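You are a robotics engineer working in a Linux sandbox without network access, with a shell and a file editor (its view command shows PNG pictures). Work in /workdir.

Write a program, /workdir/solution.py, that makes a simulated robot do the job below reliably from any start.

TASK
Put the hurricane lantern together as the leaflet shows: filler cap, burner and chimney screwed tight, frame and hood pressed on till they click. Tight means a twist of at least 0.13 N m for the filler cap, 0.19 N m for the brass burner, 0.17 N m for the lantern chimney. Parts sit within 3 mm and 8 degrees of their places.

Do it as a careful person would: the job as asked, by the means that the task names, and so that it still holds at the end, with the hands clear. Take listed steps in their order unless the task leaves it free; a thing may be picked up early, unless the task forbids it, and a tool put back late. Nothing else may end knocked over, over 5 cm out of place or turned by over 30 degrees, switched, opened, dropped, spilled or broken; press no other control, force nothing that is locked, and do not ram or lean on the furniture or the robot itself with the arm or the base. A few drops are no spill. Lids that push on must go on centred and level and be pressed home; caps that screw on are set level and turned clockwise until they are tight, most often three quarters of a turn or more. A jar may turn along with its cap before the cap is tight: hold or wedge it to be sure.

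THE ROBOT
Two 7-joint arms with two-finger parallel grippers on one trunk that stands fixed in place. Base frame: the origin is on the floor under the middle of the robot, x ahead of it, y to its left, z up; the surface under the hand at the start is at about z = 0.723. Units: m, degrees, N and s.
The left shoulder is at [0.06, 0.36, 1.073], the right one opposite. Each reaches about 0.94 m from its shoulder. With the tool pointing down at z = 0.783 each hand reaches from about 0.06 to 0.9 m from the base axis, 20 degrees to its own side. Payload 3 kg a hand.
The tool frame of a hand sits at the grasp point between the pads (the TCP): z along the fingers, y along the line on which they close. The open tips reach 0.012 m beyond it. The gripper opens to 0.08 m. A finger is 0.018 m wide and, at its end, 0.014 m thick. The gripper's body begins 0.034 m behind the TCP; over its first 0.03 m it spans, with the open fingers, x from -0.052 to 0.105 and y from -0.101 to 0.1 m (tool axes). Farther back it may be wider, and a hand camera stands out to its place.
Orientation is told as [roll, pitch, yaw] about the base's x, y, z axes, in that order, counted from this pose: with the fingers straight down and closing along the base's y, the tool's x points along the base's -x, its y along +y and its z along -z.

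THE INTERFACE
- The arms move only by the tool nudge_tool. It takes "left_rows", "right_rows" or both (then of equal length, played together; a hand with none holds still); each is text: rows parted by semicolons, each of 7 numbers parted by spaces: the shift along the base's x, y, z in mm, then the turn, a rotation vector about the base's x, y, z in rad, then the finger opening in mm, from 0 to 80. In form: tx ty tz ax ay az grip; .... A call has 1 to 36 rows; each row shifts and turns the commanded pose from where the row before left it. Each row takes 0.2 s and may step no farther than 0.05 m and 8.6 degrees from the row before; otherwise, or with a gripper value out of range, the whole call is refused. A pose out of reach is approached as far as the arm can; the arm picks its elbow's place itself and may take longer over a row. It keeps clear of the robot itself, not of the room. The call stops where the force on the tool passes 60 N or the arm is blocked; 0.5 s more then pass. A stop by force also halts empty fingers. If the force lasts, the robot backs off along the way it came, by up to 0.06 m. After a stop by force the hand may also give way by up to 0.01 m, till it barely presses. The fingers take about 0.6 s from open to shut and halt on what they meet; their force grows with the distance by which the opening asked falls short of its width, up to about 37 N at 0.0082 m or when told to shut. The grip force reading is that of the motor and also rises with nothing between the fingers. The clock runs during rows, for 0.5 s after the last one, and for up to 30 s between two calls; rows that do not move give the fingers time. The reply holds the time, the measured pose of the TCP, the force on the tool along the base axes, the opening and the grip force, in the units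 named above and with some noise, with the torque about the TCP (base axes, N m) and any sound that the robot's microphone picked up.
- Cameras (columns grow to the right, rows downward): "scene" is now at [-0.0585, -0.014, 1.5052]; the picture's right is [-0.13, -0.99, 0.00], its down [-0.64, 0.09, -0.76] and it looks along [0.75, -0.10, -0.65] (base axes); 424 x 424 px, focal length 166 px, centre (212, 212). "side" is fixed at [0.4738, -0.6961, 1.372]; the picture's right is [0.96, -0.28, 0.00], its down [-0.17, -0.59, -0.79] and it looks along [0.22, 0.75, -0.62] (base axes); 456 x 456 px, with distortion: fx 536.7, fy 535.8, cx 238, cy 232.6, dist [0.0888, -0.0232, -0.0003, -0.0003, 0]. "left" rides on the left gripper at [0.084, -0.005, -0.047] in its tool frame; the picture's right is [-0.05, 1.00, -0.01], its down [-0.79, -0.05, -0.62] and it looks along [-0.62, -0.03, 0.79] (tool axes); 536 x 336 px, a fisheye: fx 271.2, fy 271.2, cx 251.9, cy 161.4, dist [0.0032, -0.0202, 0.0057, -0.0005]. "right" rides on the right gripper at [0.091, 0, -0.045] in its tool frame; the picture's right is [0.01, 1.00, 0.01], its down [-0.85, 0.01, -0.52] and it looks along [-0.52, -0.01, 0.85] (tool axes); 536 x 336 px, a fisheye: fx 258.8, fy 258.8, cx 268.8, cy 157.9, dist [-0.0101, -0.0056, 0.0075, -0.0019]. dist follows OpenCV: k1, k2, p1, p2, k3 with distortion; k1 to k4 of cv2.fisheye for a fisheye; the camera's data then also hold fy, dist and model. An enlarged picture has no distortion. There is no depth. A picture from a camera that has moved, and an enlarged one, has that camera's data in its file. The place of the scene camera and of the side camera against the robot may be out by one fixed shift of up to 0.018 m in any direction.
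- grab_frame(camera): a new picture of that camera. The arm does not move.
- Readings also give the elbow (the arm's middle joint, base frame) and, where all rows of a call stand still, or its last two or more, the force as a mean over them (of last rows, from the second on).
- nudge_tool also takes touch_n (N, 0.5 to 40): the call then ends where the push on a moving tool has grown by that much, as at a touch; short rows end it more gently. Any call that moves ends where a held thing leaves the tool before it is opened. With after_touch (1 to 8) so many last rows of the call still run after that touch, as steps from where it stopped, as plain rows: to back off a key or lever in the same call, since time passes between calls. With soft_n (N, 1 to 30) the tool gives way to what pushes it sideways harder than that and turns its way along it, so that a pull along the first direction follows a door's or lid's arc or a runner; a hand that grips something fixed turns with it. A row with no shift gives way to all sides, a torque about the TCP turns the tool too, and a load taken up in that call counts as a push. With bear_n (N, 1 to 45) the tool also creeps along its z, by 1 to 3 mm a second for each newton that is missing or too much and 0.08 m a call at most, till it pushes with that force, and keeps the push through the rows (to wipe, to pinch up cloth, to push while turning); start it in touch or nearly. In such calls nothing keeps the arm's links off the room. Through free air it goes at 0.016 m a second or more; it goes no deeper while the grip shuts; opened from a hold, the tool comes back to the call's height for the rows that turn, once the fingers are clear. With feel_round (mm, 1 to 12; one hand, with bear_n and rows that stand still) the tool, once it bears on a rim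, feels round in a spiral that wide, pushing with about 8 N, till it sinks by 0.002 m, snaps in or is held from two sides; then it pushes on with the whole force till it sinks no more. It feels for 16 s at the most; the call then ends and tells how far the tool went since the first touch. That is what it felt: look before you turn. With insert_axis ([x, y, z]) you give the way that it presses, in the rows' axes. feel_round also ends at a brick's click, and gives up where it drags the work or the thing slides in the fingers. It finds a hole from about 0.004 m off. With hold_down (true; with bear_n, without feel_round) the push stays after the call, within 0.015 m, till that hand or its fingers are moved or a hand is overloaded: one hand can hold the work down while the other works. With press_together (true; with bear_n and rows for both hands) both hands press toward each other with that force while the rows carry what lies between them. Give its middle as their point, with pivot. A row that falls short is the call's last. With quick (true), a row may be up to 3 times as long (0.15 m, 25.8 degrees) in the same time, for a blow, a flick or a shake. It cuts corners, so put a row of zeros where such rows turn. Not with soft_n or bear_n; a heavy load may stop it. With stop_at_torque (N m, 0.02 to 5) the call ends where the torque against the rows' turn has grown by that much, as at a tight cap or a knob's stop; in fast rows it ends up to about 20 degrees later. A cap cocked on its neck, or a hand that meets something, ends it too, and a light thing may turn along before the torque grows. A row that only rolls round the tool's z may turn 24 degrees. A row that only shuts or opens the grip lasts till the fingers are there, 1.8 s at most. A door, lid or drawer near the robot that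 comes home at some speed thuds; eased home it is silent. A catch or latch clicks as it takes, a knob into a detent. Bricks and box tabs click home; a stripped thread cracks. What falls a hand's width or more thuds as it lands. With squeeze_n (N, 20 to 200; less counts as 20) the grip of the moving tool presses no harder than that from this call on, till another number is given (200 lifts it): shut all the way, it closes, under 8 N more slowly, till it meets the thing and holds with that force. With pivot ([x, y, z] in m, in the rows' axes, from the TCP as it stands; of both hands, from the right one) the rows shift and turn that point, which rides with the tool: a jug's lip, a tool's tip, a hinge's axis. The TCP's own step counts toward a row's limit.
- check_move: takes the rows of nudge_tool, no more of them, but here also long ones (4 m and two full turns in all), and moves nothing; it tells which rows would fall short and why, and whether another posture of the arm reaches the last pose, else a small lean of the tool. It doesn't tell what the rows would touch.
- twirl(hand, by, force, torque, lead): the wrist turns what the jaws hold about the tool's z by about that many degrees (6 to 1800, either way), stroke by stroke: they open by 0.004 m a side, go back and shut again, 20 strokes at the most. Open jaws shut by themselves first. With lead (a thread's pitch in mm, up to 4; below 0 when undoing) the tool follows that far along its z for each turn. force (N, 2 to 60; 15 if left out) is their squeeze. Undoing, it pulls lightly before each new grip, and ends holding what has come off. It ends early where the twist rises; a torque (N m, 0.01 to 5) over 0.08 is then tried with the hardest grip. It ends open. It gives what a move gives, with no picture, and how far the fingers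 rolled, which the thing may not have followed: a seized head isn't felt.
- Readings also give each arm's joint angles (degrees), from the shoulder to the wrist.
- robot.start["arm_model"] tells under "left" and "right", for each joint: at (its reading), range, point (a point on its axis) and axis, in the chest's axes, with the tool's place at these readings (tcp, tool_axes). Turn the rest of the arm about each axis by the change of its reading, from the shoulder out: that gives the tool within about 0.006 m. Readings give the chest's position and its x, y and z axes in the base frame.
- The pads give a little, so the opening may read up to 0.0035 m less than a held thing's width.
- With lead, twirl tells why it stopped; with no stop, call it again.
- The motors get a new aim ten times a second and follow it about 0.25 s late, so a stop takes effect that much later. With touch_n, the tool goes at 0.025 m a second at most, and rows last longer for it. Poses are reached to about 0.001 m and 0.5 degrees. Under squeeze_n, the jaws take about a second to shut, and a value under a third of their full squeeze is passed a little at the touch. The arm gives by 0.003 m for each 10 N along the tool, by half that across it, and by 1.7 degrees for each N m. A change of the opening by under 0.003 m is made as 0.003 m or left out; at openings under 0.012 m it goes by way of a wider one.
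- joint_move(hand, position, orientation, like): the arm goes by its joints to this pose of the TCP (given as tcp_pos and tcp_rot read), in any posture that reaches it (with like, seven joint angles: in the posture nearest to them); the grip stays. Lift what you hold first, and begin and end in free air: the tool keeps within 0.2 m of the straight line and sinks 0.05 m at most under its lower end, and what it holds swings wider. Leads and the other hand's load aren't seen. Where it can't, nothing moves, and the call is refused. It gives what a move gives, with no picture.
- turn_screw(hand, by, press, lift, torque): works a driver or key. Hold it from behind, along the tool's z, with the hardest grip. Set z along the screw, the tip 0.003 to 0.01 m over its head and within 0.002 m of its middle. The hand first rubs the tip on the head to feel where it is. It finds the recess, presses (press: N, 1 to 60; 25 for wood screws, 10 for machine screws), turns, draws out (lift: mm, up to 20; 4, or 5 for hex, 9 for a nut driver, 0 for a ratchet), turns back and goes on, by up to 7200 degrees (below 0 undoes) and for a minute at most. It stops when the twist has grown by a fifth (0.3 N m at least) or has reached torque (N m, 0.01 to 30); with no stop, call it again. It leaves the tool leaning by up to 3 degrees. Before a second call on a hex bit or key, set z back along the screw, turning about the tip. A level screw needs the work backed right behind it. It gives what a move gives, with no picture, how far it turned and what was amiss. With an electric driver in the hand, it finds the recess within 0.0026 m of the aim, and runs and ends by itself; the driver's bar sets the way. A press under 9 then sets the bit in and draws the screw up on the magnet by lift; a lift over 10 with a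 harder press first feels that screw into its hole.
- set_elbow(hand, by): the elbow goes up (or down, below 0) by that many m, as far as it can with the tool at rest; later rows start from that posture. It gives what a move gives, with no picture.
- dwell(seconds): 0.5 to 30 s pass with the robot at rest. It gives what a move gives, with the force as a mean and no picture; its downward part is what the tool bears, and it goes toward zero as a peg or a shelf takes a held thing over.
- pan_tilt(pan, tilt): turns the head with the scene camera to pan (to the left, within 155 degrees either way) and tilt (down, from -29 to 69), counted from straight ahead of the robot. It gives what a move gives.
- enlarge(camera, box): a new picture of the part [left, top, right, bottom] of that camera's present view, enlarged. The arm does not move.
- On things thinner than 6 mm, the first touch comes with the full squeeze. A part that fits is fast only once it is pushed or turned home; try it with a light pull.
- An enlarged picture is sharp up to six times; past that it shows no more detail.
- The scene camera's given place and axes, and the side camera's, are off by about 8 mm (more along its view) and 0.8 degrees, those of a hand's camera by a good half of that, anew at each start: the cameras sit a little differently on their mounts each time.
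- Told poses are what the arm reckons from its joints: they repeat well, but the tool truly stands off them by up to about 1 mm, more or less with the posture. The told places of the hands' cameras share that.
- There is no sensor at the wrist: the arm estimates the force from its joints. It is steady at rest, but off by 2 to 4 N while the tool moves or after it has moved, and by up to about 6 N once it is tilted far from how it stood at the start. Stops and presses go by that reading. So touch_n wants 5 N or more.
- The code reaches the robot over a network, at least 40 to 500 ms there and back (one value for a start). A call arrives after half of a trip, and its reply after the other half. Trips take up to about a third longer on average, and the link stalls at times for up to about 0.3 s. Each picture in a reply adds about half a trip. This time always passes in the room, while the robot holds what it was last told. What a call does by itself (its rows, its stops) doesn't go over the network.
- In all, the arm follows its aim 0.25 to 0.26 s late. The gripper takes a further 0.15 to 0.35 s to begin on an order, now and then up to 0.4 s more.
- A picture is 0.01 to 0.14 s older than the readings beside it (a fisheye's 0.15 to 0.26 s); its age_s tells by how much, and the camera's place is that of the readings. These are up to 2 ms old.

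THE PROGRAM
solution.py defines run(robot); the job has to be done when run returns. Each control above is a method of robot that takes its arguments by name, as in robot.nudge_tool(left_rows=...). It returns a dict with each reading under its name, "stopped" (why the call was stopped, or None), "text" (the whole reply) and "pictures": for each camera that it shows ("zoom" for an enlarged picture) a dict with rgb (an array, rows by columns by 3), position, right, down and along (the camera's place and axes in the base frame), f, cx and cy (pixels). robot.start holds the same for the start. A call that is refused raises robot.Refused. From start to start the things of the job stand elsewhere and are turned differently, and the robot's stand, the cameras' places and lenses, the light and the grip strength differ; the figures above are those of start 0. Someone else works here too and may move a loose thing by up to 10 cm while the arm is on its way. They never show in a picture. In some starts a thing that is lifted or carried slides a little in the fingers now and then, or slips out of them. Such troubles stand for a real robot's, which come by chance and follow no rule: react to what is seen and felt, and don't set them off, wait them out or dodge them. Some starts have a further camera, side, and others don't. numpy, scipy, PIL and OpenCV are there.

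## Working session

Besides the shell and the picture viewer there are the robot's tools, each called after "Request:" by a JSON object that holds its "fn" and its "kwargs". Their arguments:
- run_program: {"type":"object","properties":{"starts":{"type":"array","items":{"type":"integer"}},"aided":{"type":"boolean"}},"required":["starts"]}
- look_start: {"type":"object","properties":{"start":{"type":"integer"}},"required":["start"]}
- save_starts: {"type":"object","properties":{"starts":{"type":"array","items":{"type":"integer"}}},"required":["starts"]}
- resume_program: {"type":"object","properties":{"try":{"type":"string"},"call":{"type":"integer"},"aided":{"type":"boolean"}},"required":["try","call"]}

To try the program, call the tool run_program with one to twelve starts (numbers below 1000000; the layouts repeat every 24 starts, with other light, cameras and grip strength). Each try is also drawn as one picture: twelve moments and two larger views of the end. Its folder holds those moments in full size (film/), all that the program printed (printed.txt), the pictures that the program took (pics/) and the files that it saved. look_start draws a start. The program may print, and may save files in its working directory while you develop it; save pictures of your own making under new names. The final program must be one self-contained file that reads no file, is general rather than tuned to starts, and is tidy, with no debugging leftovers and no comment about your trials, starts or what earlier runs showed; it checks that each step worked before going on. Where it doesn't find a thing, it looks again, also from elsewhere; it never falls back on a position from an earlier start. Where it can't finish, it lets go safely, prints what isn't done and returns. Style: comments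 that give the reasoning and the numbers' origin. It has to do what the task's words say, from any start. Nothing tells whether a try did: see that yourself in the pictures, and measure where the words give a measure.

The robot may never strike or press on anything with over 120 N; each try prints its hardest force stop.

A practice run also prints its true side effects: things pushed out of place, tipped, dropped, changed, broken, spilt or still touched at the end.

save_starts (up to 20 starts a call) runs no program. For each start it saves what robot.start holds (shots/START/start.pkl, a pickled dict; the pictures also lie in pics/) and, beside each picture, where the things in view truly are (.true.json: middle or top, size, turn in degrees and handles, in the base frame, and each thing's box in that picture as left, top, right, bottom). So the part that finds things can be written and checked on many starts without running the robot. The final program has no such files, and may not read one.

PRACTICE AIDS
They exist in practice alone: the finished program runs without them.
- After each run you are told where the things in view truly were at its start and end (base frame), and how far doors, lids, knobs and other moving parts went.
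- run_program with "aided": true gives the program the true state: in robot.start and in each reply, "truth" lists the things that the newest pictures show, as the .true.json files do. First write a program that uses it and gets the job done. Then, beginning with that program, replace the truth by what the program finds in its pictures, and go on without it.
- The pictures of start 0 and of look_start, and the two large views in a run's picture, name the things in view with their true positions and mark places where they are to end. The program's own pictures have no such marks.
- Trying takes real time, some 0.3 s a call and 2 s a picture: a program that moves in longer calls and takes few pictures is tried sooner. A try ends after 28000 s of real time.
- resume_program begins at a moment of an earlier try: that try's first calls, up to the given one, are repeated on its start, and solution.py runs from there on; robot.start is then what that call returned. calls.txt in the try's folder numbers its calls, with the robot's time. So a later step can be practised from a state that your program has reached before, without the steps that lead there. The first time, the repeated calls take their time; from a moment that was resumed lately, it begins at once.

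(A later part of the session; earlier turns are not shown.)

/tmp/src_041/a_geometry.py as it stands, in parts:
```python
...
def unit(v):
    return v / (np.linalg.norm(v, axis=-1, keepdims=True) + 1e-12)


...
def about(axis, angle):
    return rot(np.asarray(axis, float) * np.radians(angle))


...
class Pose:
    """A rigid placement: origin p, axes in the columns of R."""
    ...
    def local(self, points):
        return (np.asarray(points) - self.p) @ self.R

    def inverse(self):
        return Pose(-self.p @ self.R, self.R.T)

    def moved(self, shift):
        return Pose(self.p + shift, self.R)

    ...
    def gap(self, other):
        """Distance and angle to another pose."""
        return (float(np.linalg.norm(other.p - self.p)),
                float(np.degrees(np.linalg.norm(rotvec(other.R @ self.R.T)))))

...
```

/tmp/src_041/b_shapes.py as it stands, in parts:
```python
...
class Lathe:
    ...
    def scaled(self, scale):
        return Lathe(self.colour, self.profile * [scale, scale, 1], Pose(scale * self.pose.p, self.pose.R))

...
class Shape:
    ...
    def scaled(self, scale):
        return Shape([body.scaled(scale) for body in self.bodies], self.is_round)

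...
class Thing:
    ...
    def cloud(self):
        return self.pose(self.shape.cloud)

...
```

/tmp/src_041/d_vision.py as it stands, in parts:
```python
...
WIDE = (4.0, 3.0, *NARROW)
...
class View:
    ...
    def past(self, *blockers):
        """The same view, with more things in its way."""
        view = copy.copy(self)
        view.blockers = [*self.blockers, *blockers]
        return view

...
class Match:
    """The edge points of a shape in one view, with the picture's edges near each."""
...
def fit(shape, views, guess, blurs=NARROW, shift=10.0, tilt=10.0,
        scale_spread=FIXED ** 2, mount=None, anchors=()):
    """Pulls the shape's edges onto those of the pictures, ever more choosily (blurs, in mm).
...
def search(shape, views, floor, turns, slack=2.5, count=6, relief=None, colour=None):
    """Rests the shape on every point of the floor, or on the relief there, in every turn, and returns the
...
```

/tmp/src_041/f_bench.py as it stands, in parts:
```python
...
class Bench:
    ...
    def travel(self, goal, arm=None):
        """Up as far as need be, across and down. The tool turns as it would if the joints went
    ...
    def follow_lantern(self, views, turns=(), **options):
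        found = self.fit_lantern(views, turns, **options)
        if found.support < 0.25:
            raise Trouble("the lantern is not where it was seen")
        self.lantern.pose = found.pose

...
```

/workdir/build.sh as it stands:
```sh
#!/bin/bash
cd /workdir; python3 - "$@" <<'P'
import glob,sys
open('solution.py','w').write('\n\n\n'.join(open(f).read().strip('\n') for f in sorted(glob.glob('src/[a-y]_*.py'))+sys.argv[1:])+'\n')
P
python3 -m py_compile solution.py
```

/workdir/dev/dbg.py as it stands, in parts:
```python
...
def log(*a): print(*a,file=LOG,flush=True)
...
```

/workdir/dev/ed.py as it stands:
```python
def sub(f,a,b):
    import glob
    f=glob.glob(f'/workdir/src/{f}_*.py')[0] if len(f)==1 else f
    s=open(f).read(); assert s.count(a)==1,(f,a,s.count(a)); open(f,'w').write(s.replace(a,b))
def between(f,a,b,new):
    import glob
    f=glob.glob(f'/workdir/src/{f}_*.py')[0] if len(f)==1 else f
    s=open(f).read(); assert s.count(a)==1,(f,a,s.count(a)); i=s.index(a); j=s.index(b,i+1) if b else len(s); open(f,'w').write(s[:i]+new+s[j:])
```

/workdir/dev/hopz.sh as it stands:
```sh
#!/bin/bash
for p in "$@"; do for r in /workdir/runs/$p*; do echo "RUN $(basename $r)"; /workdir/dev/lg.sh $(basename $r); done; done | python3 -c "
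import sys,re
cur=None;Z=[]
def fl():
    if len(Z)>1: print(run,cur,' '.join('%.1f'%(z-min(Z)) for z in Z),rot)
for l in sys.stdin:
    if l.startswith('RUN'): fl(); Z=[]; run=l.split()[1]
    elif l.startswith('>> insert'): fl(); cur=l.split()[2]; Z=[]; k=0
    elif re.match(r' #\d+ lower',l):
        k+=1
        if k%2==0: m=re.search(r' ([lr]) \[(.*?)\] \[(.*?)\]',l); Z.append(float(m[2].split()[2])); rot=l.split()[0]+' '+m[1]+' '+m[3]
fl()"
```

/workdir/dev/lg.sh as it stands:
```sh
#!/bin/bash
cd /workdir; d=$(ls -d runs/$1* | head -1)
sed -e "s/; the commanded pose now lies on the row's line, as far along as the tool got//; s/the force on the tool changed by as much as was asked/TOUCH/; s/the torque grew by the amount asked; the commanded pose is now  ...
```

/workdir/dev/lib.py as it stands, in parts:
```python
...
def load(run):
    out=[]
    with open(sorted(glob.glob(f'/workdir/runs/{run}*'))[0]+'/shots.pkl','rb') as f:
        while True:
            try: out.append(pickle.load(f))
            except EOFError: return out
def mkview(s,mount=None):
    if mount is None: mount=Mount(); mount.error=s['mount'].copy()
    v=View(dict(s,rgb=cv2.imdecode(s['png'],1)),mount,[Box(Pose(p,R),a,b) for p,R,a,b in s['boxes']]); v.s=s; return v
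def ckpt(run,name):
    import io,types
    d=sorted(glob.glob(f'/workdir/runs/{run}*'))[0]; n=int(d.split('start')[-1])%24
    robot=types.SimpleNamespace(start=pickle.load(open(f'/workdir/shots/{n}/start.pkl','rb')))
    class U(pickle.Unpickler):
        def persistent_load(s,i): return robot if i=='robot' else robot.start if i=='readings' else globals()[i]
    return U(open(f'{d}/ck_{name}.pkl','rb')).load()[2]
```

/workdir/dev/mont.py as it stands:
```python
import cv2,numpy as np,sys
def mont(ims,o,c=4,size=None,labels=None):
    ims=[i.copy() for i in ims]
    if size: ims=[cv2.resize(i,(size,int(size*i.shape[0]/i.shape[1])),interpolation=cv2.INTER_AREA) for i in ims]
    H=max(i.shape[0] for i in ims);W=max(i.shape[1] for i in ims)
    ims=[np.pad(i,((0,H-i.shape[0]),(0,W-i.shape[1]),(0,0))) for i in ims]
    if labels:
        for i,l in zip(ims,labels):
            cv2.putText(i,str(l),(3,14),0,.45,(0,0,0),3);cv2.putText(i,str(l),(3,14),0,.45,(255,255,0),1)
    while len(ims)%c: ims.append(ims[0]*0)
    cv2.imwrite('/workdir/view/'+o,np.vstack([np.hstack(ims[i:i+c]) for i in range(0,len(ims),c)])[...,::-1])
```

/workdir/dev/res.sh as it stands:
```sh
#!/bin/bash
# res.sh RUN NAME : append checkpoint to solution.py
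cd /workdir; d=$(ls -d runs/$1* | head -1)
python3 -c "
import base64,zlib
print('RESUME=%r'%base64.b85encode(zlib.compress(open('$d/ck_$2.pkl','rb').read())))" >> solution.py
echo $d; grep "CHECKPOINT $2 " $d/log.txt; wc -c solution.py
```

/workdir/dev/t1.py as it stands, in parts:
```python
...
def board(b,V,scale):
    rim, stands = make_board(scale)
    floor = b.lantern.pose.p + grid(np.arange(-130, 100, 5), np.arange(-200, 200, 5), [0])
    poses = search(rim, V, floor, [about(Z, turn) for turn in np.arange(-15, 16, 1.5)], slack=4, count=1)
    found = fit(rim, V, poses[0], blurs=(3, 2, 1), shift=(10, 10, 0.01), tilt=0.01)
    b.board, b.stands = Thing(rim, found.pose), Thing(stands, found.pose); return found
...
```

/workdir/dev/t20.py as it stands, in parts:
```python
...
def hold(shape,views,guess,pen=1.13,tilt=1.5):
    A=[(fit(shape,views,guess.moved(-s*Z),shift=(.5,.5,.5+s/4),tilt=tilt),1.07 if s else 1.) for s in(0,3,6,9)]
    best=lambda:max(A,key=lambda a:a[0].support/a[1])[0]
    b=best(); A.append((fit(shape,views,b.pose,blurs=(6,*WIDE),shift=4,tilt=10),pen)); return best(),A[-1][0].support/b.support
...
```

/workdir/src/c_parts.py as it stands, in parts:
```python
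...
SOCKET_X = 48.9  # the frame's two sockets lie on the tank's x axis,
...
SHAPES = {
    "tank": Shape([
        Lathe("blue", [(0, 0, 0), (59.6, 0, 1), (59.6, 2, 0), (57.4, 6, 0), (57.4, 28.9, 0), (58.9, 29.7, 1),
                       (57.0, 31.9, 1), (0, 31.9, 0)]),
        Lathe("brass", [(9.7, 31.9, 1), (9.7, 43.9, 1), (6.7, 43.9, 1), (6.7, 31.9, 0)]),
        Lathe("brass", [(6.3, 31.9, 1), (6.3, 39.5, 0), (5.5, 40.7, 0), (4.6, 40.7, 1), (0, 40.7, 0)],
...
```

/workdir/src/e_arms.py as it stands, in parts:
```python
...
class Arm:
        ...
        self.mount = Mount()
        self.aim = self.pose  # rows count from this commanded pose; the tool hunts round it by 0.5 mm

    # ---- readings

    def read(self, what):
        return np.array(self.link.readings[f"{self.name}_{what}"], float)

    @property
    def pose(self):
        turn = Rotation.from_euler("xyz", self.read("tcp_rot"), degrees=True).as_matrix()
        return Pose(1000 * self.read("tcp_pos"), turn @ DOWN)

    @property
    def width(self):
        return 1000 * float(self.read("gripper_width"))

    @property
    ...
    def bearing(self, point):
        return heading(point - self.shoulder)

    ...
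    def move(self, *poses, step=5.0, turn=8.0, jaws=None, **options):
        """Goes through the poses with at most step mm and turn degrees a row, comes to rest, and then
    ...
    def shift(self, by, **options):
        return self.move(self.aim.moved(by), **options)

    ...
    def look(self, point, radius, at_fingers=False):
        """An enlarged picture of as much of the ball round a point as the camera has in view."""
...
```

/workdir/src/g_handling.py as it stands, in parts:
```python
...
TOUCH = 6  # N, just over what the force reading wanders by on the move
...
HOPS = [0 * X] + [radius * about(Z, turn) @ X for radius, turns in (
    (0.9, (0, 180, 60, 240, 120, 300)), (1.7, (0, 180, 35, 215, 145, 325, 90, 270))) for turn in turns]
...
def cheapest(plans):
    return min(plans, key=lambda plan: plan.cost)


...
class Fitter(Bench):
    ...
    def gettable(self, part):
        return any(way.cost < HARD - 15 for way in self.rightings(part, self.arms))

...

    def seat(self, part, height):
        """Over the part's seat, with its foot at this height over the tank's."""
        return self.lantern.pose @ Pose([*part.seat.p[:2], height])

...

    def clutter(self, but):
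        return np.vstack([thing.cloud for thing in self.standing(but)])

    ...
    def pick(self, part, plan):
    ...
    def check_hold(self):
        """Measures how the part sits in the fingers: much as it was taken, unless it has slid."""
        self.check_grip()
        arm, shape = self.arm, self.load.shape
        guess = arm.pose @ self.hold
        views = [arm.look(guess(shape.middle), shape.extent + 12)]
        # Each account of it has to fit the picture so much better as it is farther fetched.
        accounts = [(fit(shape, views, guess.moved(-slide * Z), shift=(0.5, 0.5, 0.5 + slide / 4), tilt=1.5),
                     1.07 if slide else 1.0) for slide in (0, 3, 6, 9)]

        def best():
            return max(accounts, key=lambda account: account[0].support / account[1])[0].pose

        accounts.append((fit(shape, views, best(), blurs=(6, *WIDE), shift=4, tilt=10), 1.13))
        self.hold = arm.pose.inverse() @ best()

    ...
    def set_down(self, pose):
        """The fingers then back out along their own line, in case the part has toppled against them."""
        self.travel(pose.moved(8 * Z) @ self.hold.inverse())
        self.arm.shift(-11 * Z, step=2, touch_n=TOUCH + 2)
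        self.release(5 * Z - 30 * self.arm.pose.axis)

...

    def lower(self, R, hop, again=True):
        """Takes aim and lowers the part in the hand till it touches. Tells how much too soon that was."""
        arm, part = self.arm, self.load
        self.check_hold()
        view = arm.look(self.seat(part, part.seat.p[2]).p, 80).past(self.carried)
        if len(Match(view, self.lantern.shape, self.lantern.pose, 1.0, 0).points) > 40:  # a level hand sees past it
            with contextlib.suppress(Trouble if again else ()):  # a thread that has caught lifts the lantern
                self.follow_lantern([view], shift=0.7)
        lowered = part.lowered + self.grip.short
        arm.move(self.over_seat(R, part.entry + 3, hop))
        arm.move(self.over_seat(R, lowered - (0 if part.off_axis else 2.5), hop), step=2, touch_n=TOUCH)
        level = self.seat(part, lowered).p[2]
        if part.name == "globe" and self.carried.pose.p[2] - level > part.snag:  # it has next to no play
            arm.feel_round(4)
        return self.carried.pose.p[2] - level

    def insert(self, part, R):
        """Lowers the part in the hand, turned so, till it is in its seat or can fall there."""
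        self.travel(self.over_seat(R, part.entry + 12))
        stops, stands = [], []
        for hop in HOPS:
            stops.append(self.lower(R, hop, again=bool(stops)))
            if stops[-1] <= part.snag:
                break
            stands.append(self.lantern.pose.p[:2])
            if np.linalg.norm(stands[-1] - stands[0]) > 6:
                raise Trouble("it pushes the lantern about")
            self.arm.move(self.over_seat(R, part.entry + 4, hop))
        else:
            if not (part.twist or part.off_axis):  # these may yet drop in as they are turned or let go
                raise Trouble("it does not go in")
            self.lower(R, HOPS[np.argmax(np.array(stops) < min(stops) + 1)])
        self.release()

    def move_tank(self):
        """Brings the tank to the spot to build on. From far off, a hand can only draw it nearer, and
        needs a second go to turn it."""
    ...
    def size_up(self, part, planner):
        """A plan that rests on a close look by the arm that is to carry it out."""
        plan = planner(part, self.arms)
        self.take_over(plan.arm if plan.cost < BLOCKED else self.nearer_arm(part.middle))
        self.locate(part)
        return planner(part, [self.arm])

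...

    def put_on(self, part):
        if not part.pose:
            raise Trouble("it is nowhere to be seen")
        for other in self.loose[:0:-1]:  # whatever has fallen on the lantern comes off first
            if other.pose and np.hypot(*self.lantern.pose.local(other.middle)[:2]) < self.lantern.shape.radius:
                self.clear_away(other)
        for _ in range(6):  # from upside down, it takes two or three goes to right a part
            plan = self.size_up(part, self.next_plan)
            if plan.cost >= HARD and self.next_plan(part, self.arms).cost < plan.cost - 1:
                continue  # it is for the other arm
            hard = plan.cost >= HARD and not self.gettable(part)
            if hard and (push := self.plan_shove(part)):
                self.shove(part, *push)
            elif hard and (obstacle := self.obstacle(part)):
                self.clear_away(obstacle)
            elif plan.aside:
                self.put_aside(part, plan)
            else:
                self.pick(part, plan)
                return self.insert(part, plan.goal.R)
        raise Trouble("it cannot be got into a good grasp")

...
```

```bash
cd /workdir; dev/hopz.sh 044 | cut -c1-120; python3 - <<'E'
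import glob,re
R=[]
for d in sorted(glob.glob('runs/0[2-9][0-9]_*')):
    try: L=open(d+'/log.txt').read()
    except: continue
    if 'CHECKPOINT cap' not in L: continue
    n=int(d.split('start')[1]); last={}; ev=[]
    for l in L.split('\n'):
        for m in re.finditer(r'T:(\w+) \[(\d+), (-?\d+), (\d+)\]',l):
            p=(int(m[2]),int(m[3]))
            if 'TROUBLE' in l and ('been moved' in l or 'not where' in l) and not ev: ev=[m[1],last.get(m[1]),p,l.split()[2]]
            last[m[1]]=p
    if ev: R.append((n%24,n,*ev))
for r in sorted(set(R),key=lambda r:r[:2]): print(*r)
E
```

```text
044_start117 globe 10.3 8.9 8.5 7.9 0.0 #551 r -2.5 -32.3 27.5
044_start117 frame 1.4 1.9 0.0 #607 r 0.4 -48.8 13.2
044_start118 frame 0.4 0.9 2.8 1.1 2.8 0.6 0.0 #601 r 0.4 71.9 -176.2
044_start122 burner 6.7 7.0 0.0 #213 l 0.4 -1.4 -33.
044_start122 wick 37.1 37.5 0.0 #389 l -0.5 -30.7 -34.8
0 0 cone None (828, 37) pick
0 24 globe (700, 16) (700, 16) pick
1 25 burner (737, 85) (813, 85) pick
1 49 cone None (624, -71) locate
1 73 burner (729, 235) (743, 3) insert
2 2 guard None (846, -232) pick
3 3 burner None (709, 58) screw
3 3 guard None (1020, -181) pick
3 27 cap (558, 276) (580, 179) pick
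3 51 cap None (540, 225) pick
3 99 cone None (609, 1) locate
3 123 guard (920, -184) (999, -187) pick
5 5 hood None (564, 6) pick
5 101 cone None (649, 54) locate
6 78 frame (804, -87) (804, -87) locate
7 7 cone None (658, 1) locate
7 79 cone None (684, 17) locate
8 56 hood None (735, 159) locate
10 34 cap (694, -87) (777, -133) pick
11 11 frame None (752, 162) insert
12 12 frame (697, -58) (680, 111) insert
12 12 cone None (719, 34) locate
13 13 wick (765, 450) (765, 450) pick
13 13 wick None (765, 455) pick
13 61 chimney None (721, -49) pick
13 85 burner (682, 246) (715, 306) pick
13 109 hood None (721, 65) locate
14 86 cap (637, 296) (678, 218) pick
15 15 burner None (600, 74) pick
15 87 burner (584, 113) (589, 19) pick
16 16 burner None (707, 309) pick
16 88 cone None (590, 9) locate
17 17 cone None (670, 47) locate
17 89 cone None (673, 53) locate
19 19 cone None (617, 113) locate
20 20 wick (727, 70) (727, 70) locate
20 92 cone (700, 179) (641, 102) pick
21 69 cap None (559, -68) pick
22 22 burner None (686, 135) inspect
22 70 cone None (548, 387) pick
22 94 burner (704, 314) (645, 262) pick
23 95 globe (823, 66) (811, -1) pick
```

```bash
cd /workdir; awk '/>> insert globe/{f=1} f{print} /CHECKPOINT guard/{exit}' runs/044_start117/log.txt | awk '/fit check_hold/{n++; if(n%5!=1)next} {print}' | sed 's/"stopped in row.*//; s/{.bear_n.*} /FEEL /; s/the right tool went since the first touch//' | cut -c1-150 | head -30
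```

```text
>> insert globe (1810s)
  #523 travel t962/5.1  r [750.2 55.3 878.7] [ -0.3 -20.3 26.4] F[ 1.3 1.8 -2. ] Mz-0.06 w48.1 
 fit check_hold globe [749.6  54.6 800.8] d [ 0.2 -0.3 -0. ] tilt 0.2  sup 0.35 err[-0.6 -0.4 -0.3] t0
 fit lower tank [749.3  53.  725. ] d [ 0.  -0.3  0.3] tilt 0.0 yaw -78.7 sup 0.43 err[ 0.3  0.  -0. ] t0
  #526 lower t964/3.7  r [735.4 50. 870.6] [ -6. -35. 29.4] F[ 4.4 2.4 -2.1] Mz-0.16 w48.1 
  #527 lower t966/3.5 {'touch_n': 6} r [736. 50.8 870.5] [ -6. -34.9 29.4] F[ 2.5 2. -0.9] Mz-0.16 w48.1 [
  #528 feel_round t983/63.7 FEEL r [736.4 50. 869.4] [ -6.4 -35.4 30.7] F[4.8 3.3 8.4] Mz-0.45 w48.1 [': [-0.0002, -0.0007, -0.0008]']
  #529 insert t984/4.4  r [735.5 51.6 869.5] [ -5.7 -34.9 27.6] F[4.8 2.8 2.4] Mz-0.13 w48.1 
 fit check_hold globe [750.7  52.6 789.9] d [ 0.5 -1.8 -0.8] tilt 2.8  sup 0.27 err[5.2 2.2 5.5] t14
 fit lower tank [748.6  53.7 724.9] d [-0.7  0.7 -0. ] tilt 0.0 yaw -78.1 sup 0.45 err[-0.4 -0.3 -0.1] t0
  #532 lower t986/6.0  r [738.5 50.9 869. ] [ -2.2 -35.2 25.6] F[2.7 0.3 9.8] Mz0.03 w48.1 
  #533 lower t987/5.3 {'touch_n': 6} r [738.2 51.3 869.1] [ -2.3 -35. 25.7] F[ 2.2 2. -0.3] Mz-0.15 w48.1 [
  #534 feel_round t1005/72.2 FEEL r [737.2 50.4 868.6] [ -2.3 -35.5 25.1] F[3.9 0.1 7.4] Mz-0.24 w48.1 [': [-0.0011, -0.0005, -0.0004]']
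  #535 insert t1006/4.6  r [738.9 51.6 868.4] [ -2.5 -34.9 27.7] F[3.7 2.6 6.8] Mz-0.23 w48.1 
 fit check_hold globe [748.5  55.5 792.8] d [-1.1  0.   0.3] tilt 1.5  sup 0.36 err[1.4 0.6 9.1] t12
 fit lower tank [749.   53.9 724.9] d [ 0.4  0.2 -0.1] tilt 0.0 yaw -78.0 sup 0.43 err[-0.  -0.1 -0.1] t0
  #538 lower t1008/4.6  r [737.8 51.6 868.6] [ -2.9 -36. 27.9] F[ 4. 0.3 10.2] Mz-0.18 w48.1 
  #539 lower t1009/5.4 {'touch_n': 6} r [737.5 51.3 868.7] [ -3. -35.8 27.9] F[3.4 2.7 0.9] Mz-0.25 w48.1 [
  #540 feel_round t1026/71.4 FEEL r [736.8 51.2 868.1] [ -2.9 -36.2 28.5] F[1.1 0. 8.3] Mz-0.24 w48.1 [': [-0.0003, -0.0004, -0.0005]']
  #541 insert t1027/5.3  r [736.4 51.8 868.1] [ -3.2 -36.2 27.3] F[4.2 2.4 6.8] Mz-0.14 w48.1 
 fit check_hold globe [749.2  56.4 792.4] d [ 1.2  0.7 -0.4] tilt 2.5  sup 0.36 err[1.7 0.8 8.2] t12
 fit lower tank [747.7  55.  725.1] d [-1.3  1.1  0.2] tilt 0.0 yaw -77.2 sup 0.44 err[-0.3 -0.   0.1] t0
  #544 lower t1029/5.5  r [739.1 53.6 868. ] [ -3.3 -33.6 27.4] F[ 5.1 -0.3 8.6] Mz-0.07 w48.1 
  #545 lower t1030/5.4 {'touch_n': 6} r [738.8 53.6 868.1] [ -3.2 -33.6 27.3] F[ 3. 1.8 -0.1] Mz-0.18 w48.1 [
  #546 feel_round t1048/65.5 FEEL r [737.7 53.7 866.1] [ -2.9 -33.3 27.2] F[3.4 2.8 5.8] Mz-0.17 w48.1 [': [-0.0012, 0.0, -0.0019]']
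  #547 insert t1049/3.8  r [738.4 53.4 865. ] [ -3.3 -33.5 27.9] F[ 3.1 2.1 -2.6] Mz-0.11 w48.1 
 fit check_hold globe [748.8  56.5 788.3] d [ 0.8  0.2 -0.4] tilt 1.3  sup 0.31 err[6.  2.5 0.7] t1
 fit lower tank [745.5  55.8 724.8] d [-2.3  0.8 -0.3] tilt 0.0 yaw -78.6 sup 0.20 err[ 3.5 -0.2 -0.2] t0
  #550 lower t1051/3.9  r [745.1 54.6 864.7] [ -2.5 -32.3 27.5] F[ 3.6 2.1 -1.8] Mz-0.03 w48.1 
  #551 lower t1052/4.9 {'touch_n': 6} r [744.9 54.7 860.2] [ -2.5 -32.3 27.5] F[ 2.8 1.7 -1.3] Mz-0.12 w48.1 [
```

```bash
cd /workdir; python3 - <<'E'
import glob,re
for d in sorted(glob.glob('runs/03[89]_*')+glob.glob('runs/04[04]_*')):
    try: L=[l for l in open(d+'/log.txt') if l.startswith(' fit check_hold')]
    except: continue
    for k in range(0,len(L),5):
        g=L[k:k+5]; s=[float(re.search(r'sup (\S+)',l)[1]) for l in g]; t=[float(re.search(r'tilt (\S+)',l)[1]) for l in g]
        w=[a/b for a,b in zip(s,(1,1.07,1.07,1.07,1.13))]; b=w.index(max(w))
        if b==4 or (b and g[0].split()[2]=='globe'): print(d[5:8],d.split('start')[1],g[0].split()[2],'best',b,s,'tilt',t[0],t[b],re.search('err.*',g[0])[0],re.search('err.*',g[b])[0])
E
```

```text
038 86 guard best 4 [0.26, 0.4, 0.37, 0.32, 0.53] tilt 3.7 7.4 err[-2.8 -3.3  8.4] t7 err[-0.4 -0.1  2.1] t7
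038 88 globe best 4 [0.38, 0.38, 0.34, 0.16, 0.44] tilt 0.2 6.0 err[-0.4 -1.4 -0.2] t0 err[ 3.  -3.1 -2.8] t0
038 88 globe best 4 [0.37, 0.37, 0.33, 0.22, 0.42] tilt 0.8 1.2 err[ 3.9 -3.9  2.1] t5 err[ 1.8 -2.7  1.3] t5
038 88 globe best 4 [0.37, 0.31, 0.28, 0.19, 0.46] tilt 1.1 1.2 err[ 4.9 -4.4  0.6] t3 err[ 0.2 -1.5  1.1] t3
038 93 guard best 4 [0.19, 0.22, 0.24, 0.24, 0.54] tilt 2.2 10.5 err[ 3.  -4.6 13.6] t11 err[0.2 0.4 3.9] t11
038 95 guard best 4 [0.4, 0.39, 0.25, 0.16, 0.5] tilt 1.4 0.4 err[-2.9  0.4  0.1] t0 err[-0.6  1.5  1.4] t0
038 98 guard best 4 [0.23, 0.46, 0.44, 0.44, 0.52] tilt 3.9 7.4 err[ 1.7 -2.3  7.4] t8 err[ 1.1 -0.1  1.7] t8
038 99 globe best 1 [0.39, 0.43, 0.27, 0.26, 0.35] tilt 1.4 0.1 err[-0.2 -0.3 -1.1] t0 err[-0.5 -0.2 -0.7] t0
040 101 globe best 1 [0.42, 0.45, 0.29, 0.26, 0.43] tilt 2.3 1.3 err[-0.8  1.  -0.1] t1 err[-1.   1.   0.3] t1
040 103 guard best 4 [0.46, 0.4, 0.3, 0.13, 0.54] tilt 0.7 0.5 err[-1.9 -0.9  1. ] t0 err[ 0.6 -0.5  0.6] t0
040 104 globe best 4 [0.33, 0.28, 0.21, 0.15, 0.43] tilt 103.1 95.7 err[-1.2 -0.7 19.2] t103 err[ 3.7  7.6 19.1] t103
044 117 globe best 4 [0.35, 0.35, 0.21, 0.2, 0.41] tilt 0.2 15.5 err[-0.6 -0.4 -0.3] t0 err[ 3.   1.3 -9.7] t0
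044 117 globe best 4 [0.27, 0.26, 0.26, 0.14, 0.35] tilt 2.8 2.6 err[5.2 2.2 5.5] t14 err[2.5 1.5 9.5] t14
044 117 globe best 4 [0.36, 0.36, 0.16, 0.21, 0.41] tilt 2.5 2.8 err[1.7 0.8 8.2] t12 err[0.6 0.1 8. ] t12
044 117 globe best 4 [0.31, 0.32, 0.21, 0.21, 0.45] tilt 1.3 1.2 err[6.  2.5 0.7] t1 err[-0.3 -0.   0.7] t1
044 118 globe best 1 [0.2, 0.42, 0.42, 0.41, 0.36] tilt 3.4 0.9 err[-1.1 -1.1  3.5] t1 err[-1.  -0.7  0.2] t1
044 123 globe best 1 [0.41, 0.45, 0.25, 0.25, 0.46] tilt 0.1 1.4 err[ 0.4 -0.9  1.1] t2 err[ 0.1 -0.8  0.2] t2
```

```bash
cd /workdir/dev; cat t16.py; ls -la /tmp/holds.pkl; cat ../src/b_shapes.py | sed -n '/^class Shape/,$p' | grep -E "def |class |\"\"\"" | cut -c1-140
```

```text
from lib import *
C=pickle.load(open('/tmp/holds.pkl','rb'))
def err(c,sh,pose):
    t=c['shot']['truth'][c['name']]; cl=pose(sh.cloud)
    return np.r_[pose(sh.middle)[:2],(cl[:,2].min()+cl[:,2].max())/2]-1000*np.r_[t['centre'][:2],np.mean(t['foot_top_z'])]
def new(shape,views,guess):
    fits=[fit(shape,views,guess.moved(-slide*Z),shift=(0.5,0.5,0.5+slide/4),tilt=1.5) for slide in (0,3,6,9)]
    best=lambda: max(zip(fits,(1,1.08,1.08,1.08,1.2)),key=lambda e:e[0].support/e[1])[0]
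    b=best()
    free=fit(shape,views,b.pose,blurs=(6,*WIDE),shift=4,tilt=10)
    return (free if free.support>1.15*b.support else b),[f.support for f in fits+[free]]
UP=float(sys.argv[1]); E=collections.defaultdict(list)
for c in C[::int(sys.argv[2])]:
    if c['name'] in('tank','?') or (c['run']=='037_start88' and c['call']>440): continue
    sh=SHAPES[c['name']].scaled(c['sc'])
    g=Pose(*c['guess']); p=Pose(*(c['slid'] if c['sup'][1]>1.15*c['sup'][0] else c['firm'])); t=c['shot']['truth'][c['name']]['tilt']
    n,s=new(sh,[mkview(c['shot'])],g.moved(UP*Z)); n=n.pose
    d=np.linalg.norm(n.p-p.p); E[c['name']].append(d)
    if d>(1.5 if UP else .8): print(c['run'][:3],c['run'][9:],c['call'],c['name'],c['shot']['tag'].split('/')[1],'old',err(c,sh,p).round(1),'%.0f'%p.tilt,'new',err(c,sh,n).round(1),'%.0f'%n.tilt,'true',t,np.round(s,2))
for k,v in E.items(): print(k,len(v),np.percentile(v,[50,90,100]).round(1),end=' | ')
-rw-r--r-- 1 agent agent 338879994 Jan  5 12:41 /tmp/holds.pkl
class Shape:
    """A rigid thing's form. Its origin is the middle of its foot, with z up along its axis.
    Riders sit on it with play: they take up room and hide its edges, but tell nothing of its pose."""
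    def __init__(self, bodies, is_round=True, riders=()):
    def scaled(self, scale):
    def joined(self, other, pose, firmly=True):
    def core(self):
        """The bodies on its axis, which look the same however it is turned."""
    def rest(self, R):
        """From the point of the ground under its middle to its origin, when it rests turned so."""
    def unhidden(self, points, eye):
    def edges(self, eye, spacing):
class Thing:
    """A shape at a pose; the pose is None while it is not known."""
    def __init__(self, shape, pose=None):
    def middle(self):
    def cloud(self):
    def propped(self):
        """Neither standing nor lying, it must have its top end against something."""
    def hides(self, points, eye):
```

```bash
cd /workdir/dev; cat > t24.py <<'E'
from lib import *
C=pickle.load(open('/tmp/holds.pkl','rb'))
def err(c,sh,pose):
    t=c['shot']['truth'][c['name']]; cl=pose(sh.cloud)
    return np.r_[pose(sh.middle)[:2],(cl[:,2].min()+cl[:,2].max())/2]-1000*np.r_[t['centre'][:2],np.mean(t['foot_top_z'])]
n=0
for c in C[int(sys.argv[1])::2]:
    if c['name'] in('tank','?') or (c['run']=='037_start88' and c['call']>440): continue
    sh=SHAPES[c['name']].scaled(c['sc']); g=Pose(*c['guess']); t=c['shot']['truth'][c['name']]['tilt']; V=[mkview(c['shot'])]; n+=1
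    A=[(fit(sh,V,g.moved(-s*Z),shift=(.5,.5,.5+s/4),tilt=1.5),1.07 if s else 1) for s in (0,3,6,9)]
    old=lambda: max(A,key=lambda a:a[0].support/a[1])
    A.append((fit(sh,V,old()[0].pose,blurs=(6,*WIDE),shift=4,tilt=10),1.13))
    o=old(); w=max(A,key=lambda a:a[0].support/(a[1]+a[0].pose.gap(g)[1]/50))
    if o is not w or w is A[4]: print(c['run'][:3],c['run'][9:],c['call'],c['name'],'old',A.index(o),err(c,sh,o[0].pose).round(1),'%.0f'%o[0].pose.tilt,*(['new',A.index(w),err(c,sh,w[0].pose).round(1),'%.0f'%w[0].pose.tilt] if o is not w else []),'true',t)
print(n)
E
(timeout 550 python3 t24.py 0 > /tmp/o1 & timeout 550 python3 t24.py 1 > /tmp/o2; wait); cat /tmp/o1 /tmp/o2
```

```text
027 23 384 guard old 4 [0.1 0.1 0.1] 1 true 1
031 59 450 guard old 4 [ 1.2 -1.2 -0.6] 1 true 1
036 78 667 frame old 4 [ 1.  -0.4  0.2] 179 true 180
036 85 477 guard old 4 [ 0.4 -0.8 -1.1] 5 true 5
036 92 457 guard old 4 [ 0.2  0.8 -0.3] 2 true 2
391
027 15 364 cone old 3 [-0.3 -0.5 -0.1] 0 new 1 [-0.4 -0.4  0.1] 0 true 0
031 70 584 frame old 4 [-0.   0.6 -0.2] 3 true 3
037 88 438 globe old 4 [4.5 3.2 2.2] 9 new 0 [5.5 2.4 4.3] 1 true 11
390
```

```bash
cd /workdir/dev; cat > e_.py <<'E'
from ed import *
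between('g','''        # Each account of it has''','''    @property
    def carried''','''        accounts = {fit(shape, views, guess.moved(-slide * Z), shift=(0.5, 0.5, 0.5 + slide / 4), tilt=1.5):
                    1.07 if slide else 1.0 for slide in (0, 3, 6, 9)}

        def best():
            """Each account of it has to fit the picture so much better as it is farther fetched."""
            return max(accounts, key=lambda one: one.support / (accounts[one] + one.pose.gap(guess)[1] / 50)).pose

        accounts[fit(shape, views, best(), blurs=(6, *WIDE), shift=4, tilt=10)] = 1.13
        self.hold = arm.pose.inverse() @ best()

''')
between('g','''    def lower(self''','''        lowered = part.lowered + self.grip.short''','''    def sight_lantern(self, touched=True):
        """Measures the lantern from where the hand is, past the part that it holds over it."""
        view = self.arm.look(self.seat(self.load, self.load.seat.p[2]).p, 80).past(self.carried)
        if len(Match(view, self.lantern.shape, self.lantern.pose, 1.0, 0).points) > 40:  # a level hand sees past it
            with contextlib.suppress(Trouble if touched else ()):  # a thread that has caught lifts the lantern
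                self.follow_lantern([view], shift=0.7)

    def lower(self, R, hop, again=True):
        """Takes aim and lowers the part in the hand till it touches. Tells how much too soon that was."""
        arm, part = self.arm, self.load
        self.check_hold()
        self.sight_lantern(touched=again)
''')
sub('g','''            self.lower(R, HOPS[np.argmax(np.array(stops) < min(stops) + 1)])
''','''            self.lower(R, HOPS[np.argmax(np.array(stops) < min(stops) + 1)])
        if part.name == "globe":  # the plate and the cone come along to the middle, where the frame's collar will be
            self.sight_lantern()
            self.arm.shift((self.lantern.pose.p - self.carried.pose(self.grip.height * Z)) * [1, 1, 0], step=1)
''')
sub('g','''    def seat(self, part, height):''','''    def plan_rake(self, guard, frame, arms):
        """How to hold the frame with one leg 22 mm deep in the guard, just inside its near side. The legs
        slant no more than the reach asks for, and the other one keeps away from the leaflet."""
        side, plans = np.sign(self.board.pose.local(guard.middle)[1]), []
        for arm, slant in itertools.product(arms, (10, 20, 30, 40, 50)):
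            out = about(Z, arm.bearing(guard.middle))
            R = out @ about(Y, -slant) @ about(Z, 90)
            hook = guard.pose(2 * guard.shape.middle) - (guard.shape.radius - 14) * out @ X
            plan = self.plan(frame, Pose(hook - R @ [-side * SOCKET_X, 0, 22], R), [arm])
            plans.append(plan._replace(cost=plan.cost + slant / 2))
        return cheapest(plans)

    def seat(self, part, height):''')
sub('g','''    def clutter(self, but):''','''    def behind_board(self, part):
        return self.board.pose.local(part.cloud)[:, 0].min() - self.board.shape.cloud[:, 0].max()

    def clutter(self, but):''')
sub('g','''    def put_on(self, part):''','''    def rake(self, guard, frame):
        """Draws a guard that stands beyond reach up to the board, with the frame for a hook."""
        plan = self.size_up(frame, functools.partial(self.plan_rake, guard))
        self.pick(frame, plan)
        tool, way = plan.goal @ self.hold.inverse(), -self.behind_board(guard) * self.board.pose.R[:, 0]
        self.travel(tool.moved(30 * Z))
        if not self.arm.move(tool, tool.moved(way), step=3, touch_n=2 * TOUCH):
            guard.pose = guard.pose.moved(way - 7 * unit(way))  # the leg's play in it
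        self.arm.move(self.arm.aim.moved(-7 * unit(way)), self.arm.aim.moved(35 * Z - 7 * unit(way)))
        self.set_down(self.origin)

    def put_on(self, part):''')
sub('g','''            if hard and (push :=''','''            if hard and part.name == "guard" and not part.fallen and self.behind_board(part) > 15:
                self.rake(*self.loose[:2])
            elif hard and (push :=''')
E
python3 e_.py; rm e_.py; cat > t23.py <<'E'
from lib import *
for run in ['044_start123','038_start99','044_start125','040_start104','040_start101','038_start88','036_start92']:
  j=ckpt(run,'guard'); g,f=j.loose[:2]; z=j.board.pose.p[2]-6.5; y=g.pose.p[1]; o=[]
  for x in (970,999,1020):
    g.pose=Pose([x,y,z]); p=j.plan_rake(g,f,j.arms); o+=['%s %.0f slant %.0f hand %.0f back %.0f'%(p.arm.name[0],p.cost,p.goal.tilt,180-(p.goal@p.grasp).tilt,j.behind_board(g))]
  g.pose=g.pose.moved(-(j.behind_board(g)-7)*X)
  print(run,o,j.gettable(g))
E
python3 t23.py; grep -E "CHECKPOINT guard|TROUBLE" ../runs/044_start123/log.txt | head -3;  grep -B12 -m1 TROUBLE ../runs/044_start123/log.txt | cut -c1-140
```

```text
044_start123 ['r 15 slant 10 hand 60 back 32', 'r 17 slant 10 hand 60 back 61', 'r 44 slant 30 hand 70 back 82'] True
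038_start99 ['r 17 slant 10 hand 60 back 35', 'r 18 slant 10 hand 60 back 64', 'r 46 slant 30 hand 70 back 85'] True
044_start125 ['r 7 slant 10 hand 60 back 55', 'r 22 slant 20 hand 70 back 84', 'l inf slant 10 hand 10 back 105'] True
040_start104 ['r 7 slant 10 hand 60 back 62', 'r 28 slant 20 hand 60 back 90', 'r 40 slant 30 hand 70 back 111'] True
040_start101 ['r 7 slant 10 hand 60 back 56', 'r 24 slant 20 hand 70 back 85', 'l inf slant 10 hand 10 back 106'] True
038_start88 ['r 9 slant 10 hand 60 back 14', 'r 19 slant 20 hand 70 back 43', 'l inf slant 10 hand 10 back 64'] False
036_start92 ['r 7 slant 10 hand 50 back 25', 'r 10 slant 10 hand 60 back 54', 'r 19 slant 30 hand 60 back 75'] False
CHECKPOINT guard call 513
!! TROUBLE pick it has been moved T:guard [999, -187, 752] y166 t0 z[728, 776]
!! TROUBLE pick no hand can get at it T:guard [999, -187, 752] y166 t0 z[728, 776]
  #517 travel t980/2.3  r [713. 46.8 970.2] [-0.1 0.1 57.5] F[ 1.6 -2.7 1.1] Mz-0.04 w79.9 
 fit measure_lantern ? [727.1  65.9 733.7] d [ 1.1  1.8 -0.8] tilt 0.0  sup 0.69 
 fit measure_lantern tank [726.6  64.6 734.3] d [-0.5 -1.3  0.6] tilt 0.0 yaw -86.1 sup 0.54 err[-0.4 -0.4 -0.7] t0
>> locate guard (1953s)
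  #519 travel t985/3.9  r [ 884.4 -174.2 870.1] [ 0.2 -20.1 -13.5] F[ 2.5 -1.2 1.8] Mz0.06 w79.9 
  #521 travel t989/2.7  r [ 890.5 -205. 869.3] [ 0.1 -20.2 36.4] F[ 1.3 -1.2 3. ] Mz-0.02 w79.9 
 fit locate guard [ 917.9 -184.6  731.9] d [ 0.5 -0.5 -1.3] tilt 6.4  sup 0.63 err[ 0.5 -0.5  0.6] t7
 fit locate guard [ 917.9 -184.6  731.9] d [ 0.  0. -0.] tilt 6.4  sup 0.63 err[ 0.5 -0.5  0.6] t7
>> pick guard (1962s)
<< plan right lean 50 cost 1.9 w3  from tilt 6 T:guard [920, -184, 756] y163 t7 z[727, 786]
  #523 travel t992/3.6  r [ 911. -149.1 804. ] [ 2.3 -43.9 15.6] F[ 2.8 -0.3 2.3] Mz0.01 w18.8 
 fit pick guard [ 918.6 -184.6  732.6] d [0.8 0.  0.7] tilt 6.9  sup 0.17 err[-77.6   2.7   0. ] t0
!! TROUBLE pick it has been moved T:guard [999, -187, 752] y166 t0 z[728, 776]
```

```bash
cd /workdir; ./build.sh dev/dbg.py; dev/res.sh 044_start123 guard
```

```text
runs/044_start123
CHECKPOINT guard call 513
132069 solution.py
```

Request:
{"fn": "resume_program", "kwargs": {"try": "044_start123", "call": 513, "aided": true}}

```text
start 123: the program ran to its end; ended at 1293 s after 140 calls; force stops 0; side effects: none; picture: runs/045_start123/film.png
truly, at the start (base frame, m): lantern tank middle [0.778, 0.093, 0.758], turned -98.0 degrees; wick holder middle [0.678, 0.332, 0.761], turned -114.0 degrees; burner cone middle [0.642, 0.004, 0.759], turned 168.0 degrees; globe plate middle [0.794, 0.365, 0.751], turned 35.0 degrees; glass globe middle [0.752, -0.059, 0.771], turned 23.0 degrees; wire guard middle [0.92, -0.184, 0.756], turned 163.0 degrees; filler cap middle [0.558, 0.277, 0.736], turned -31.0 degrees; brass burner middle [0.56, 0.14, 0.744], turned 103.0 degrees; lantern frame middle [0.733, -0.186, 0.754], turned -75.0 degrees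; lantern chimney middle [0.744, 0.191, 0.751], turned -111.0 degrees; lantern hood middle [0.645, 0.272, 0.749], turned -166.0 degrees; grey felt board middle [0.755, 0.101, 0.751], turned -88.0 degrees; yellow baby t-shirt middle [0.815, -0.37, 0.765], its own corners (two of the hem, then the upper outer ends) [[0.782, -0.392, 0.739], [0.763, -0.329, 0.734], [0.769, -0.313, 0.733], [0.884, -0.415, 0.733]], the middle of its top edge [0.801, -0.335, 0.766], 21% lying open
truly, at the end (base frame, m): lantern tank middle [0.727, 0.065, 0.758], turned -86.0 degrees; wick holder middle [0.727, 0.065, 0.787], turned -95.0 degrees; burner cone middle [0.727, 0.066, 0.791], turned 127.0 degrees; globe plate middle [0.727, 0.066, 0.796], turned 9.0 degrees; glass globe middle [0.727, 0.066, 0.83], turned 27.0 degrees; wire guard middle [0.945, -0.193, 0.752], turned 164.0 degrees; filler cap middle [0.687, 0.062, 0.774], turned 52.0 degrees; brass burner middle [0.727, 0.065, 0.782], turned -119.0 degrees; lantern frame middle [0.737, -0.188, 0.754], turned -75.0 degrees; lantern chimney middle [0.744, 0.191, 0.751], turned -111.0 degrees; lantern hood middle [0.645, 0.272, 0.749], turned -166.0 degrees; grey felt board middle [0.755, 0.101, 0.751], turned -88.0 degrees; teal pile middle [0.74, 0.571, 0.779], turned -86.0 degrees; folded baby t-shirt middle [0.747, 0.57, 0.759], turned -85.0 degrees; folded baby t-shirt middle [0.742, 0.571, 0.739], turned -87.0 degrees; lantern leaflet middle [1.016, 0.166, 0.851], turned -86.0 degrees
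guard: it has been moved
guard: stopped in row 27 (right hand): the arm was blocked (forearm on something outside); the commanded pose is now the measured one
guard: it is out of reach
guard: it is out of reach
guard: it is out of reach
guard: it is out of reach
Not put on: globe, guard, frame, chimney, hood
drawing the hands back: it is out of reach
drawing the hands back: it is out of reach
drawing the hands back: it is out of reach
calls 653 1592s
```

```bash
cd /workdir; awk '/>> set_down/{f=1} f{print}' runs/045_start123/log.txt | sed 's/; the commanded.*//' | cut -c1-230 | grep -v -E "^ fit (find|locate|insp|meas)" | head -48
```

```text
>> set_down (1435s)
  #575 travel t1131/6.5  r [ 674.8 -203.7 783.7] [ 1. 24.7 -164.3] F[ 1.1 -2. 1.5] Mz0.04 w36.0 
  #576 set_down t1133/4.1 {'touch_n': 8} r [ 674.6 -203. 775.3] [ 1. 25.1 -164.4] F[-0.8 -0.4 5.7] Mz0.05 w36.0 
  #577 ease t1135/2.2  r [ 675.5 -203.4 775.7] [ 1. 25. -164.3] F[ 2.3 -1.7 1.2] Mz0.17 w50.8 
  #578 release t1137/1.0  r [ 662.8 -206.8 808.1] [ 1. 25. -164.4] F[ 1.1 -1.5 0.3] Mz-0.01 w50.8 
  #579 raise_elbow t1138/0.9 {'by': 0.2} r [ 662.5 -205.8 807.8] [ 1. 25. -164.3] F[ 1.5 -0.1 2.3] Mz0.12 w50.8 ['right hand out of reach, approached as far as the arm can: row 1']
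>> locate guard (1450s)
  #580 travel t1146/4.1  r [ 889.7 -174.7 856.7] [ -0.1 -29.9 -14.1] F[ 3.8 -0.1 1.6] Mz-0.1 w79.9 
  #582 travel t1151/2.2  r [ 898.4 -219.9 856.4] [ 0.3 -29.8 35.7] F[ 2.3 -1.3 2.4] Mz0.1 w79.9 
  #584 raise_elbow t1155/1.7 {'by': 0.2} r [ 898.4 -219.9 856.4] [ 0.3 -29.7 35.7] F[ 2.5 -1.4 2.5] Mz0.12 w79.9 ['right hand out of reach, approached as far as the arm can: row 1']
>> locate frame (1462s)
  #585 raise_elbow t1156/0.5 {'by': 0.2} r [ 898.4 -219.9 856.4] [ 0.3 -29.7 35.7] F[ 2.3 -1.5 2.4] Mz0.12 w79.9 ['right hand out of reach, approached as far as the arm can: row 1']
  #586 travel t1159/1.7  r [ 702.4 -179.7 941.4] [ 0. -0.1 -10.6] F[ 2.4 -1. 1.2] Mz-0.01 w79.9 
  #588 travel t1163/1.6  r [ 708.6 -206.2 940.9] [-0.1 0.1 39.4] F[ 0.9 -2.4 0.9] Mz-0.05 w79.9 
>> pick frame (1472s)
<< plan right lean 50 cost 16.9 w36  from tilt 75 T:frame [735, -187, 754] y-76 t75 z[711, 798]
  #590 travel t1173/5.4  r [ 674.1 -203.6 816.2] [ 0.1 24.7 -165.4] F[ 1.7 -0.5 3.3] Mz0.08 w50.8 
 fit pick frame [ 789.2 -174.1  738.5] d [ 0.8 -0.4  0.3] tilt 74.7 yaw -75.5 sup 0.76 err[ 0.8 -0.8 23.4] t75
  #592 pick t1175/0.7  r [ 675.4 -203.5 816.2] [ 0.6 24.6 -165.2] F[ 3. -0.4 2.1] Mz0.02 w50.8 
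  #593 pick t1178/1.8 {'touch_n': 6} r [ 675.2 -203.3 774.6] [ 0.6 24.6 -165.2] F[ 0.7 -0.3 0.7] Mz0.1 w50.8 
  #594 pick t1179/1.7 {'squeeze_n': 200} r [ 675.2 -203.4 774.7] [ 0.7 24.6 -165.2] F[ 0.7 -0.4 0.9] Mz0.1 w36.0 
  #595 pick t1181/2.3  r [ 675.1 -203.6 794.8] [ 0.6 24.6 -165.3] F[ 0.6 -0.9 -0.5] Mz0.07 w36.0 
 fit check_hold frame [ 789.1 -174.5  758.8] d [-0.1  0.1  0.2] tilt 74.5 yaw -75.3 sup 0.75 err[ 0.7 -0.4 24.8] t75
 fit check_hold frame [ 789.1 -174.5  758.8] d [-0.1  0.1  3.2] tilt 74.5 yaw -75.3 sup 0.75 err[ 0.7 -0.4 24.8] t75
 fit check_hold frame [ 789.1 -174.5  758.8] d [-0.1  0.1  6.2] tilt 74.5 yaw -75.3 sup 0.75 err[ 0.7 -0.4 24.8] t75
 fit check_hold frame [ 788.2 -174.7  757.4] d [-0.9 -0.2  7.8] tilt 75.2 yaw -76.2 sup 0.51 err[-0.4 -0.3 22.3] t75
 fit check_hold frame [ 789.1 -174.5  758.8] d [ 0. -0.  0.] tilt 74.5 yaw -75.3 sup 0.75 err[ 0.7 -0.4 24.9] t75
  #597 travel t1188/6.8  r [ 920.3 -249. 905. ] [ 0.6 -59.8 10.6] F[ 1.6 -2.9 1.5] Mz0.29 w36.0 
  #598 rake t1193/11.0 {'touch_n': 12} r [ 902.9 -249.1 873.8] [ 0.7 -59.8 10.6] F[ 3.2 -1. 1.6] Mz0.06 w36.0 
  #599 rake t1196/3.6  r [ 909.2 -249.6 908.7] [ 0.6 -59.8 10.6] F[3.1 0.2 1.4] Mz0.04 w36.0 
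>> set_down (1507s)
  #600 travel t1203/7.0  r [ 673. -202.8 782.2] [ 0.8 24.8 -165.5] F[ 1.4 -1.6 2. ] Mz0.16 w36.0 
  #601 set_down t1206/3.2 {'touch_n': 8} r [ 673. -203.1 774.6] [ 0.9 24.8 -165.5] F[ 0.3 -0.4 2.8] Mz-0.1 w36.0 ["stopped in row 8 (right hand): the force on the tool changed by as much as was asked
  #602 ease t1207/3.2  r [ 671.9 -203.3 774.4] [ 0.9 24.8 -165.5] F[ 1.5 -0.6 2.2] Mz-0.08 w51.2 
  #603 release t1210/1.1  r [ 659.2 -206.2 806.4] [ 0.9 24.8 -165.5] F[ 3.3 -1.7 4.9] Mz0.18 w51.2 
>> locate guard (1522s)
  #604 travel t1218/4.5  r [ 891. -176.8 855.6] [ -0.1 -29.8 -14.3] F[0.8 0.8 0.9] Mz-0.02 w79.9 
  #606 travel t1222/2.3  r [ 899.6 -223.3 856.6] [ 0. -29.9 36. ] F[-1.5 -1.4 1.7] Mz0.04 w79.9 
>> pick guard (1532s)
<< plan right lean -60 cost 17.4 w3  from tilt 0 T:guard [945, -193, 752] y164 t0 z[728, 776]
  #608 travel t1230/5.3  r [ 927.2 -218.3 823.9] [ -2.1 61.1 148.5] F[ 3.2 -1.1 1.8] Mz-0.12 w18.5 ['the right forearm leant on something, up to 65 N', 'stopped in row 27 (right hand): the arm was blocked (forearm on something out
!! TROUBLE pick stopped in row 27 (right hand): the arm was blocked (forearm on something outside)
>> let_go (1537s)
  #609 ease t1231/4.2  r [ 926.9 -219.4 823.4] [ -1.8 60.8 148.8] F[3.4 0. 1.1] Mz-0.18 w26.4 ['the right forearm leant on something, up to 11 N']
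  #610 let_go t1234/2.2  r [ 926.6 -219.7 850.8] [ -1.6 60.7 149. ] F[ 1.8 -1.6 1.8] Mz0.08 w26.4 ['the right forearm leant on something, up to 7 N']
>> survey (1544s)
  #611 travel t1241/4.1  r [ 449.5 -421.6 1010.2] [ 0.3 -0.4 0.2] F[-0.6 -1.6 4.5] Mz0.0 w26.4 
  #612 travel t1245/2.0  l [ 695.5 498.1 1041.3] [ 0.3 8. -0.3] F[ 0.9 -1.1 -0.3] Mz-0.05 w79.9 
```

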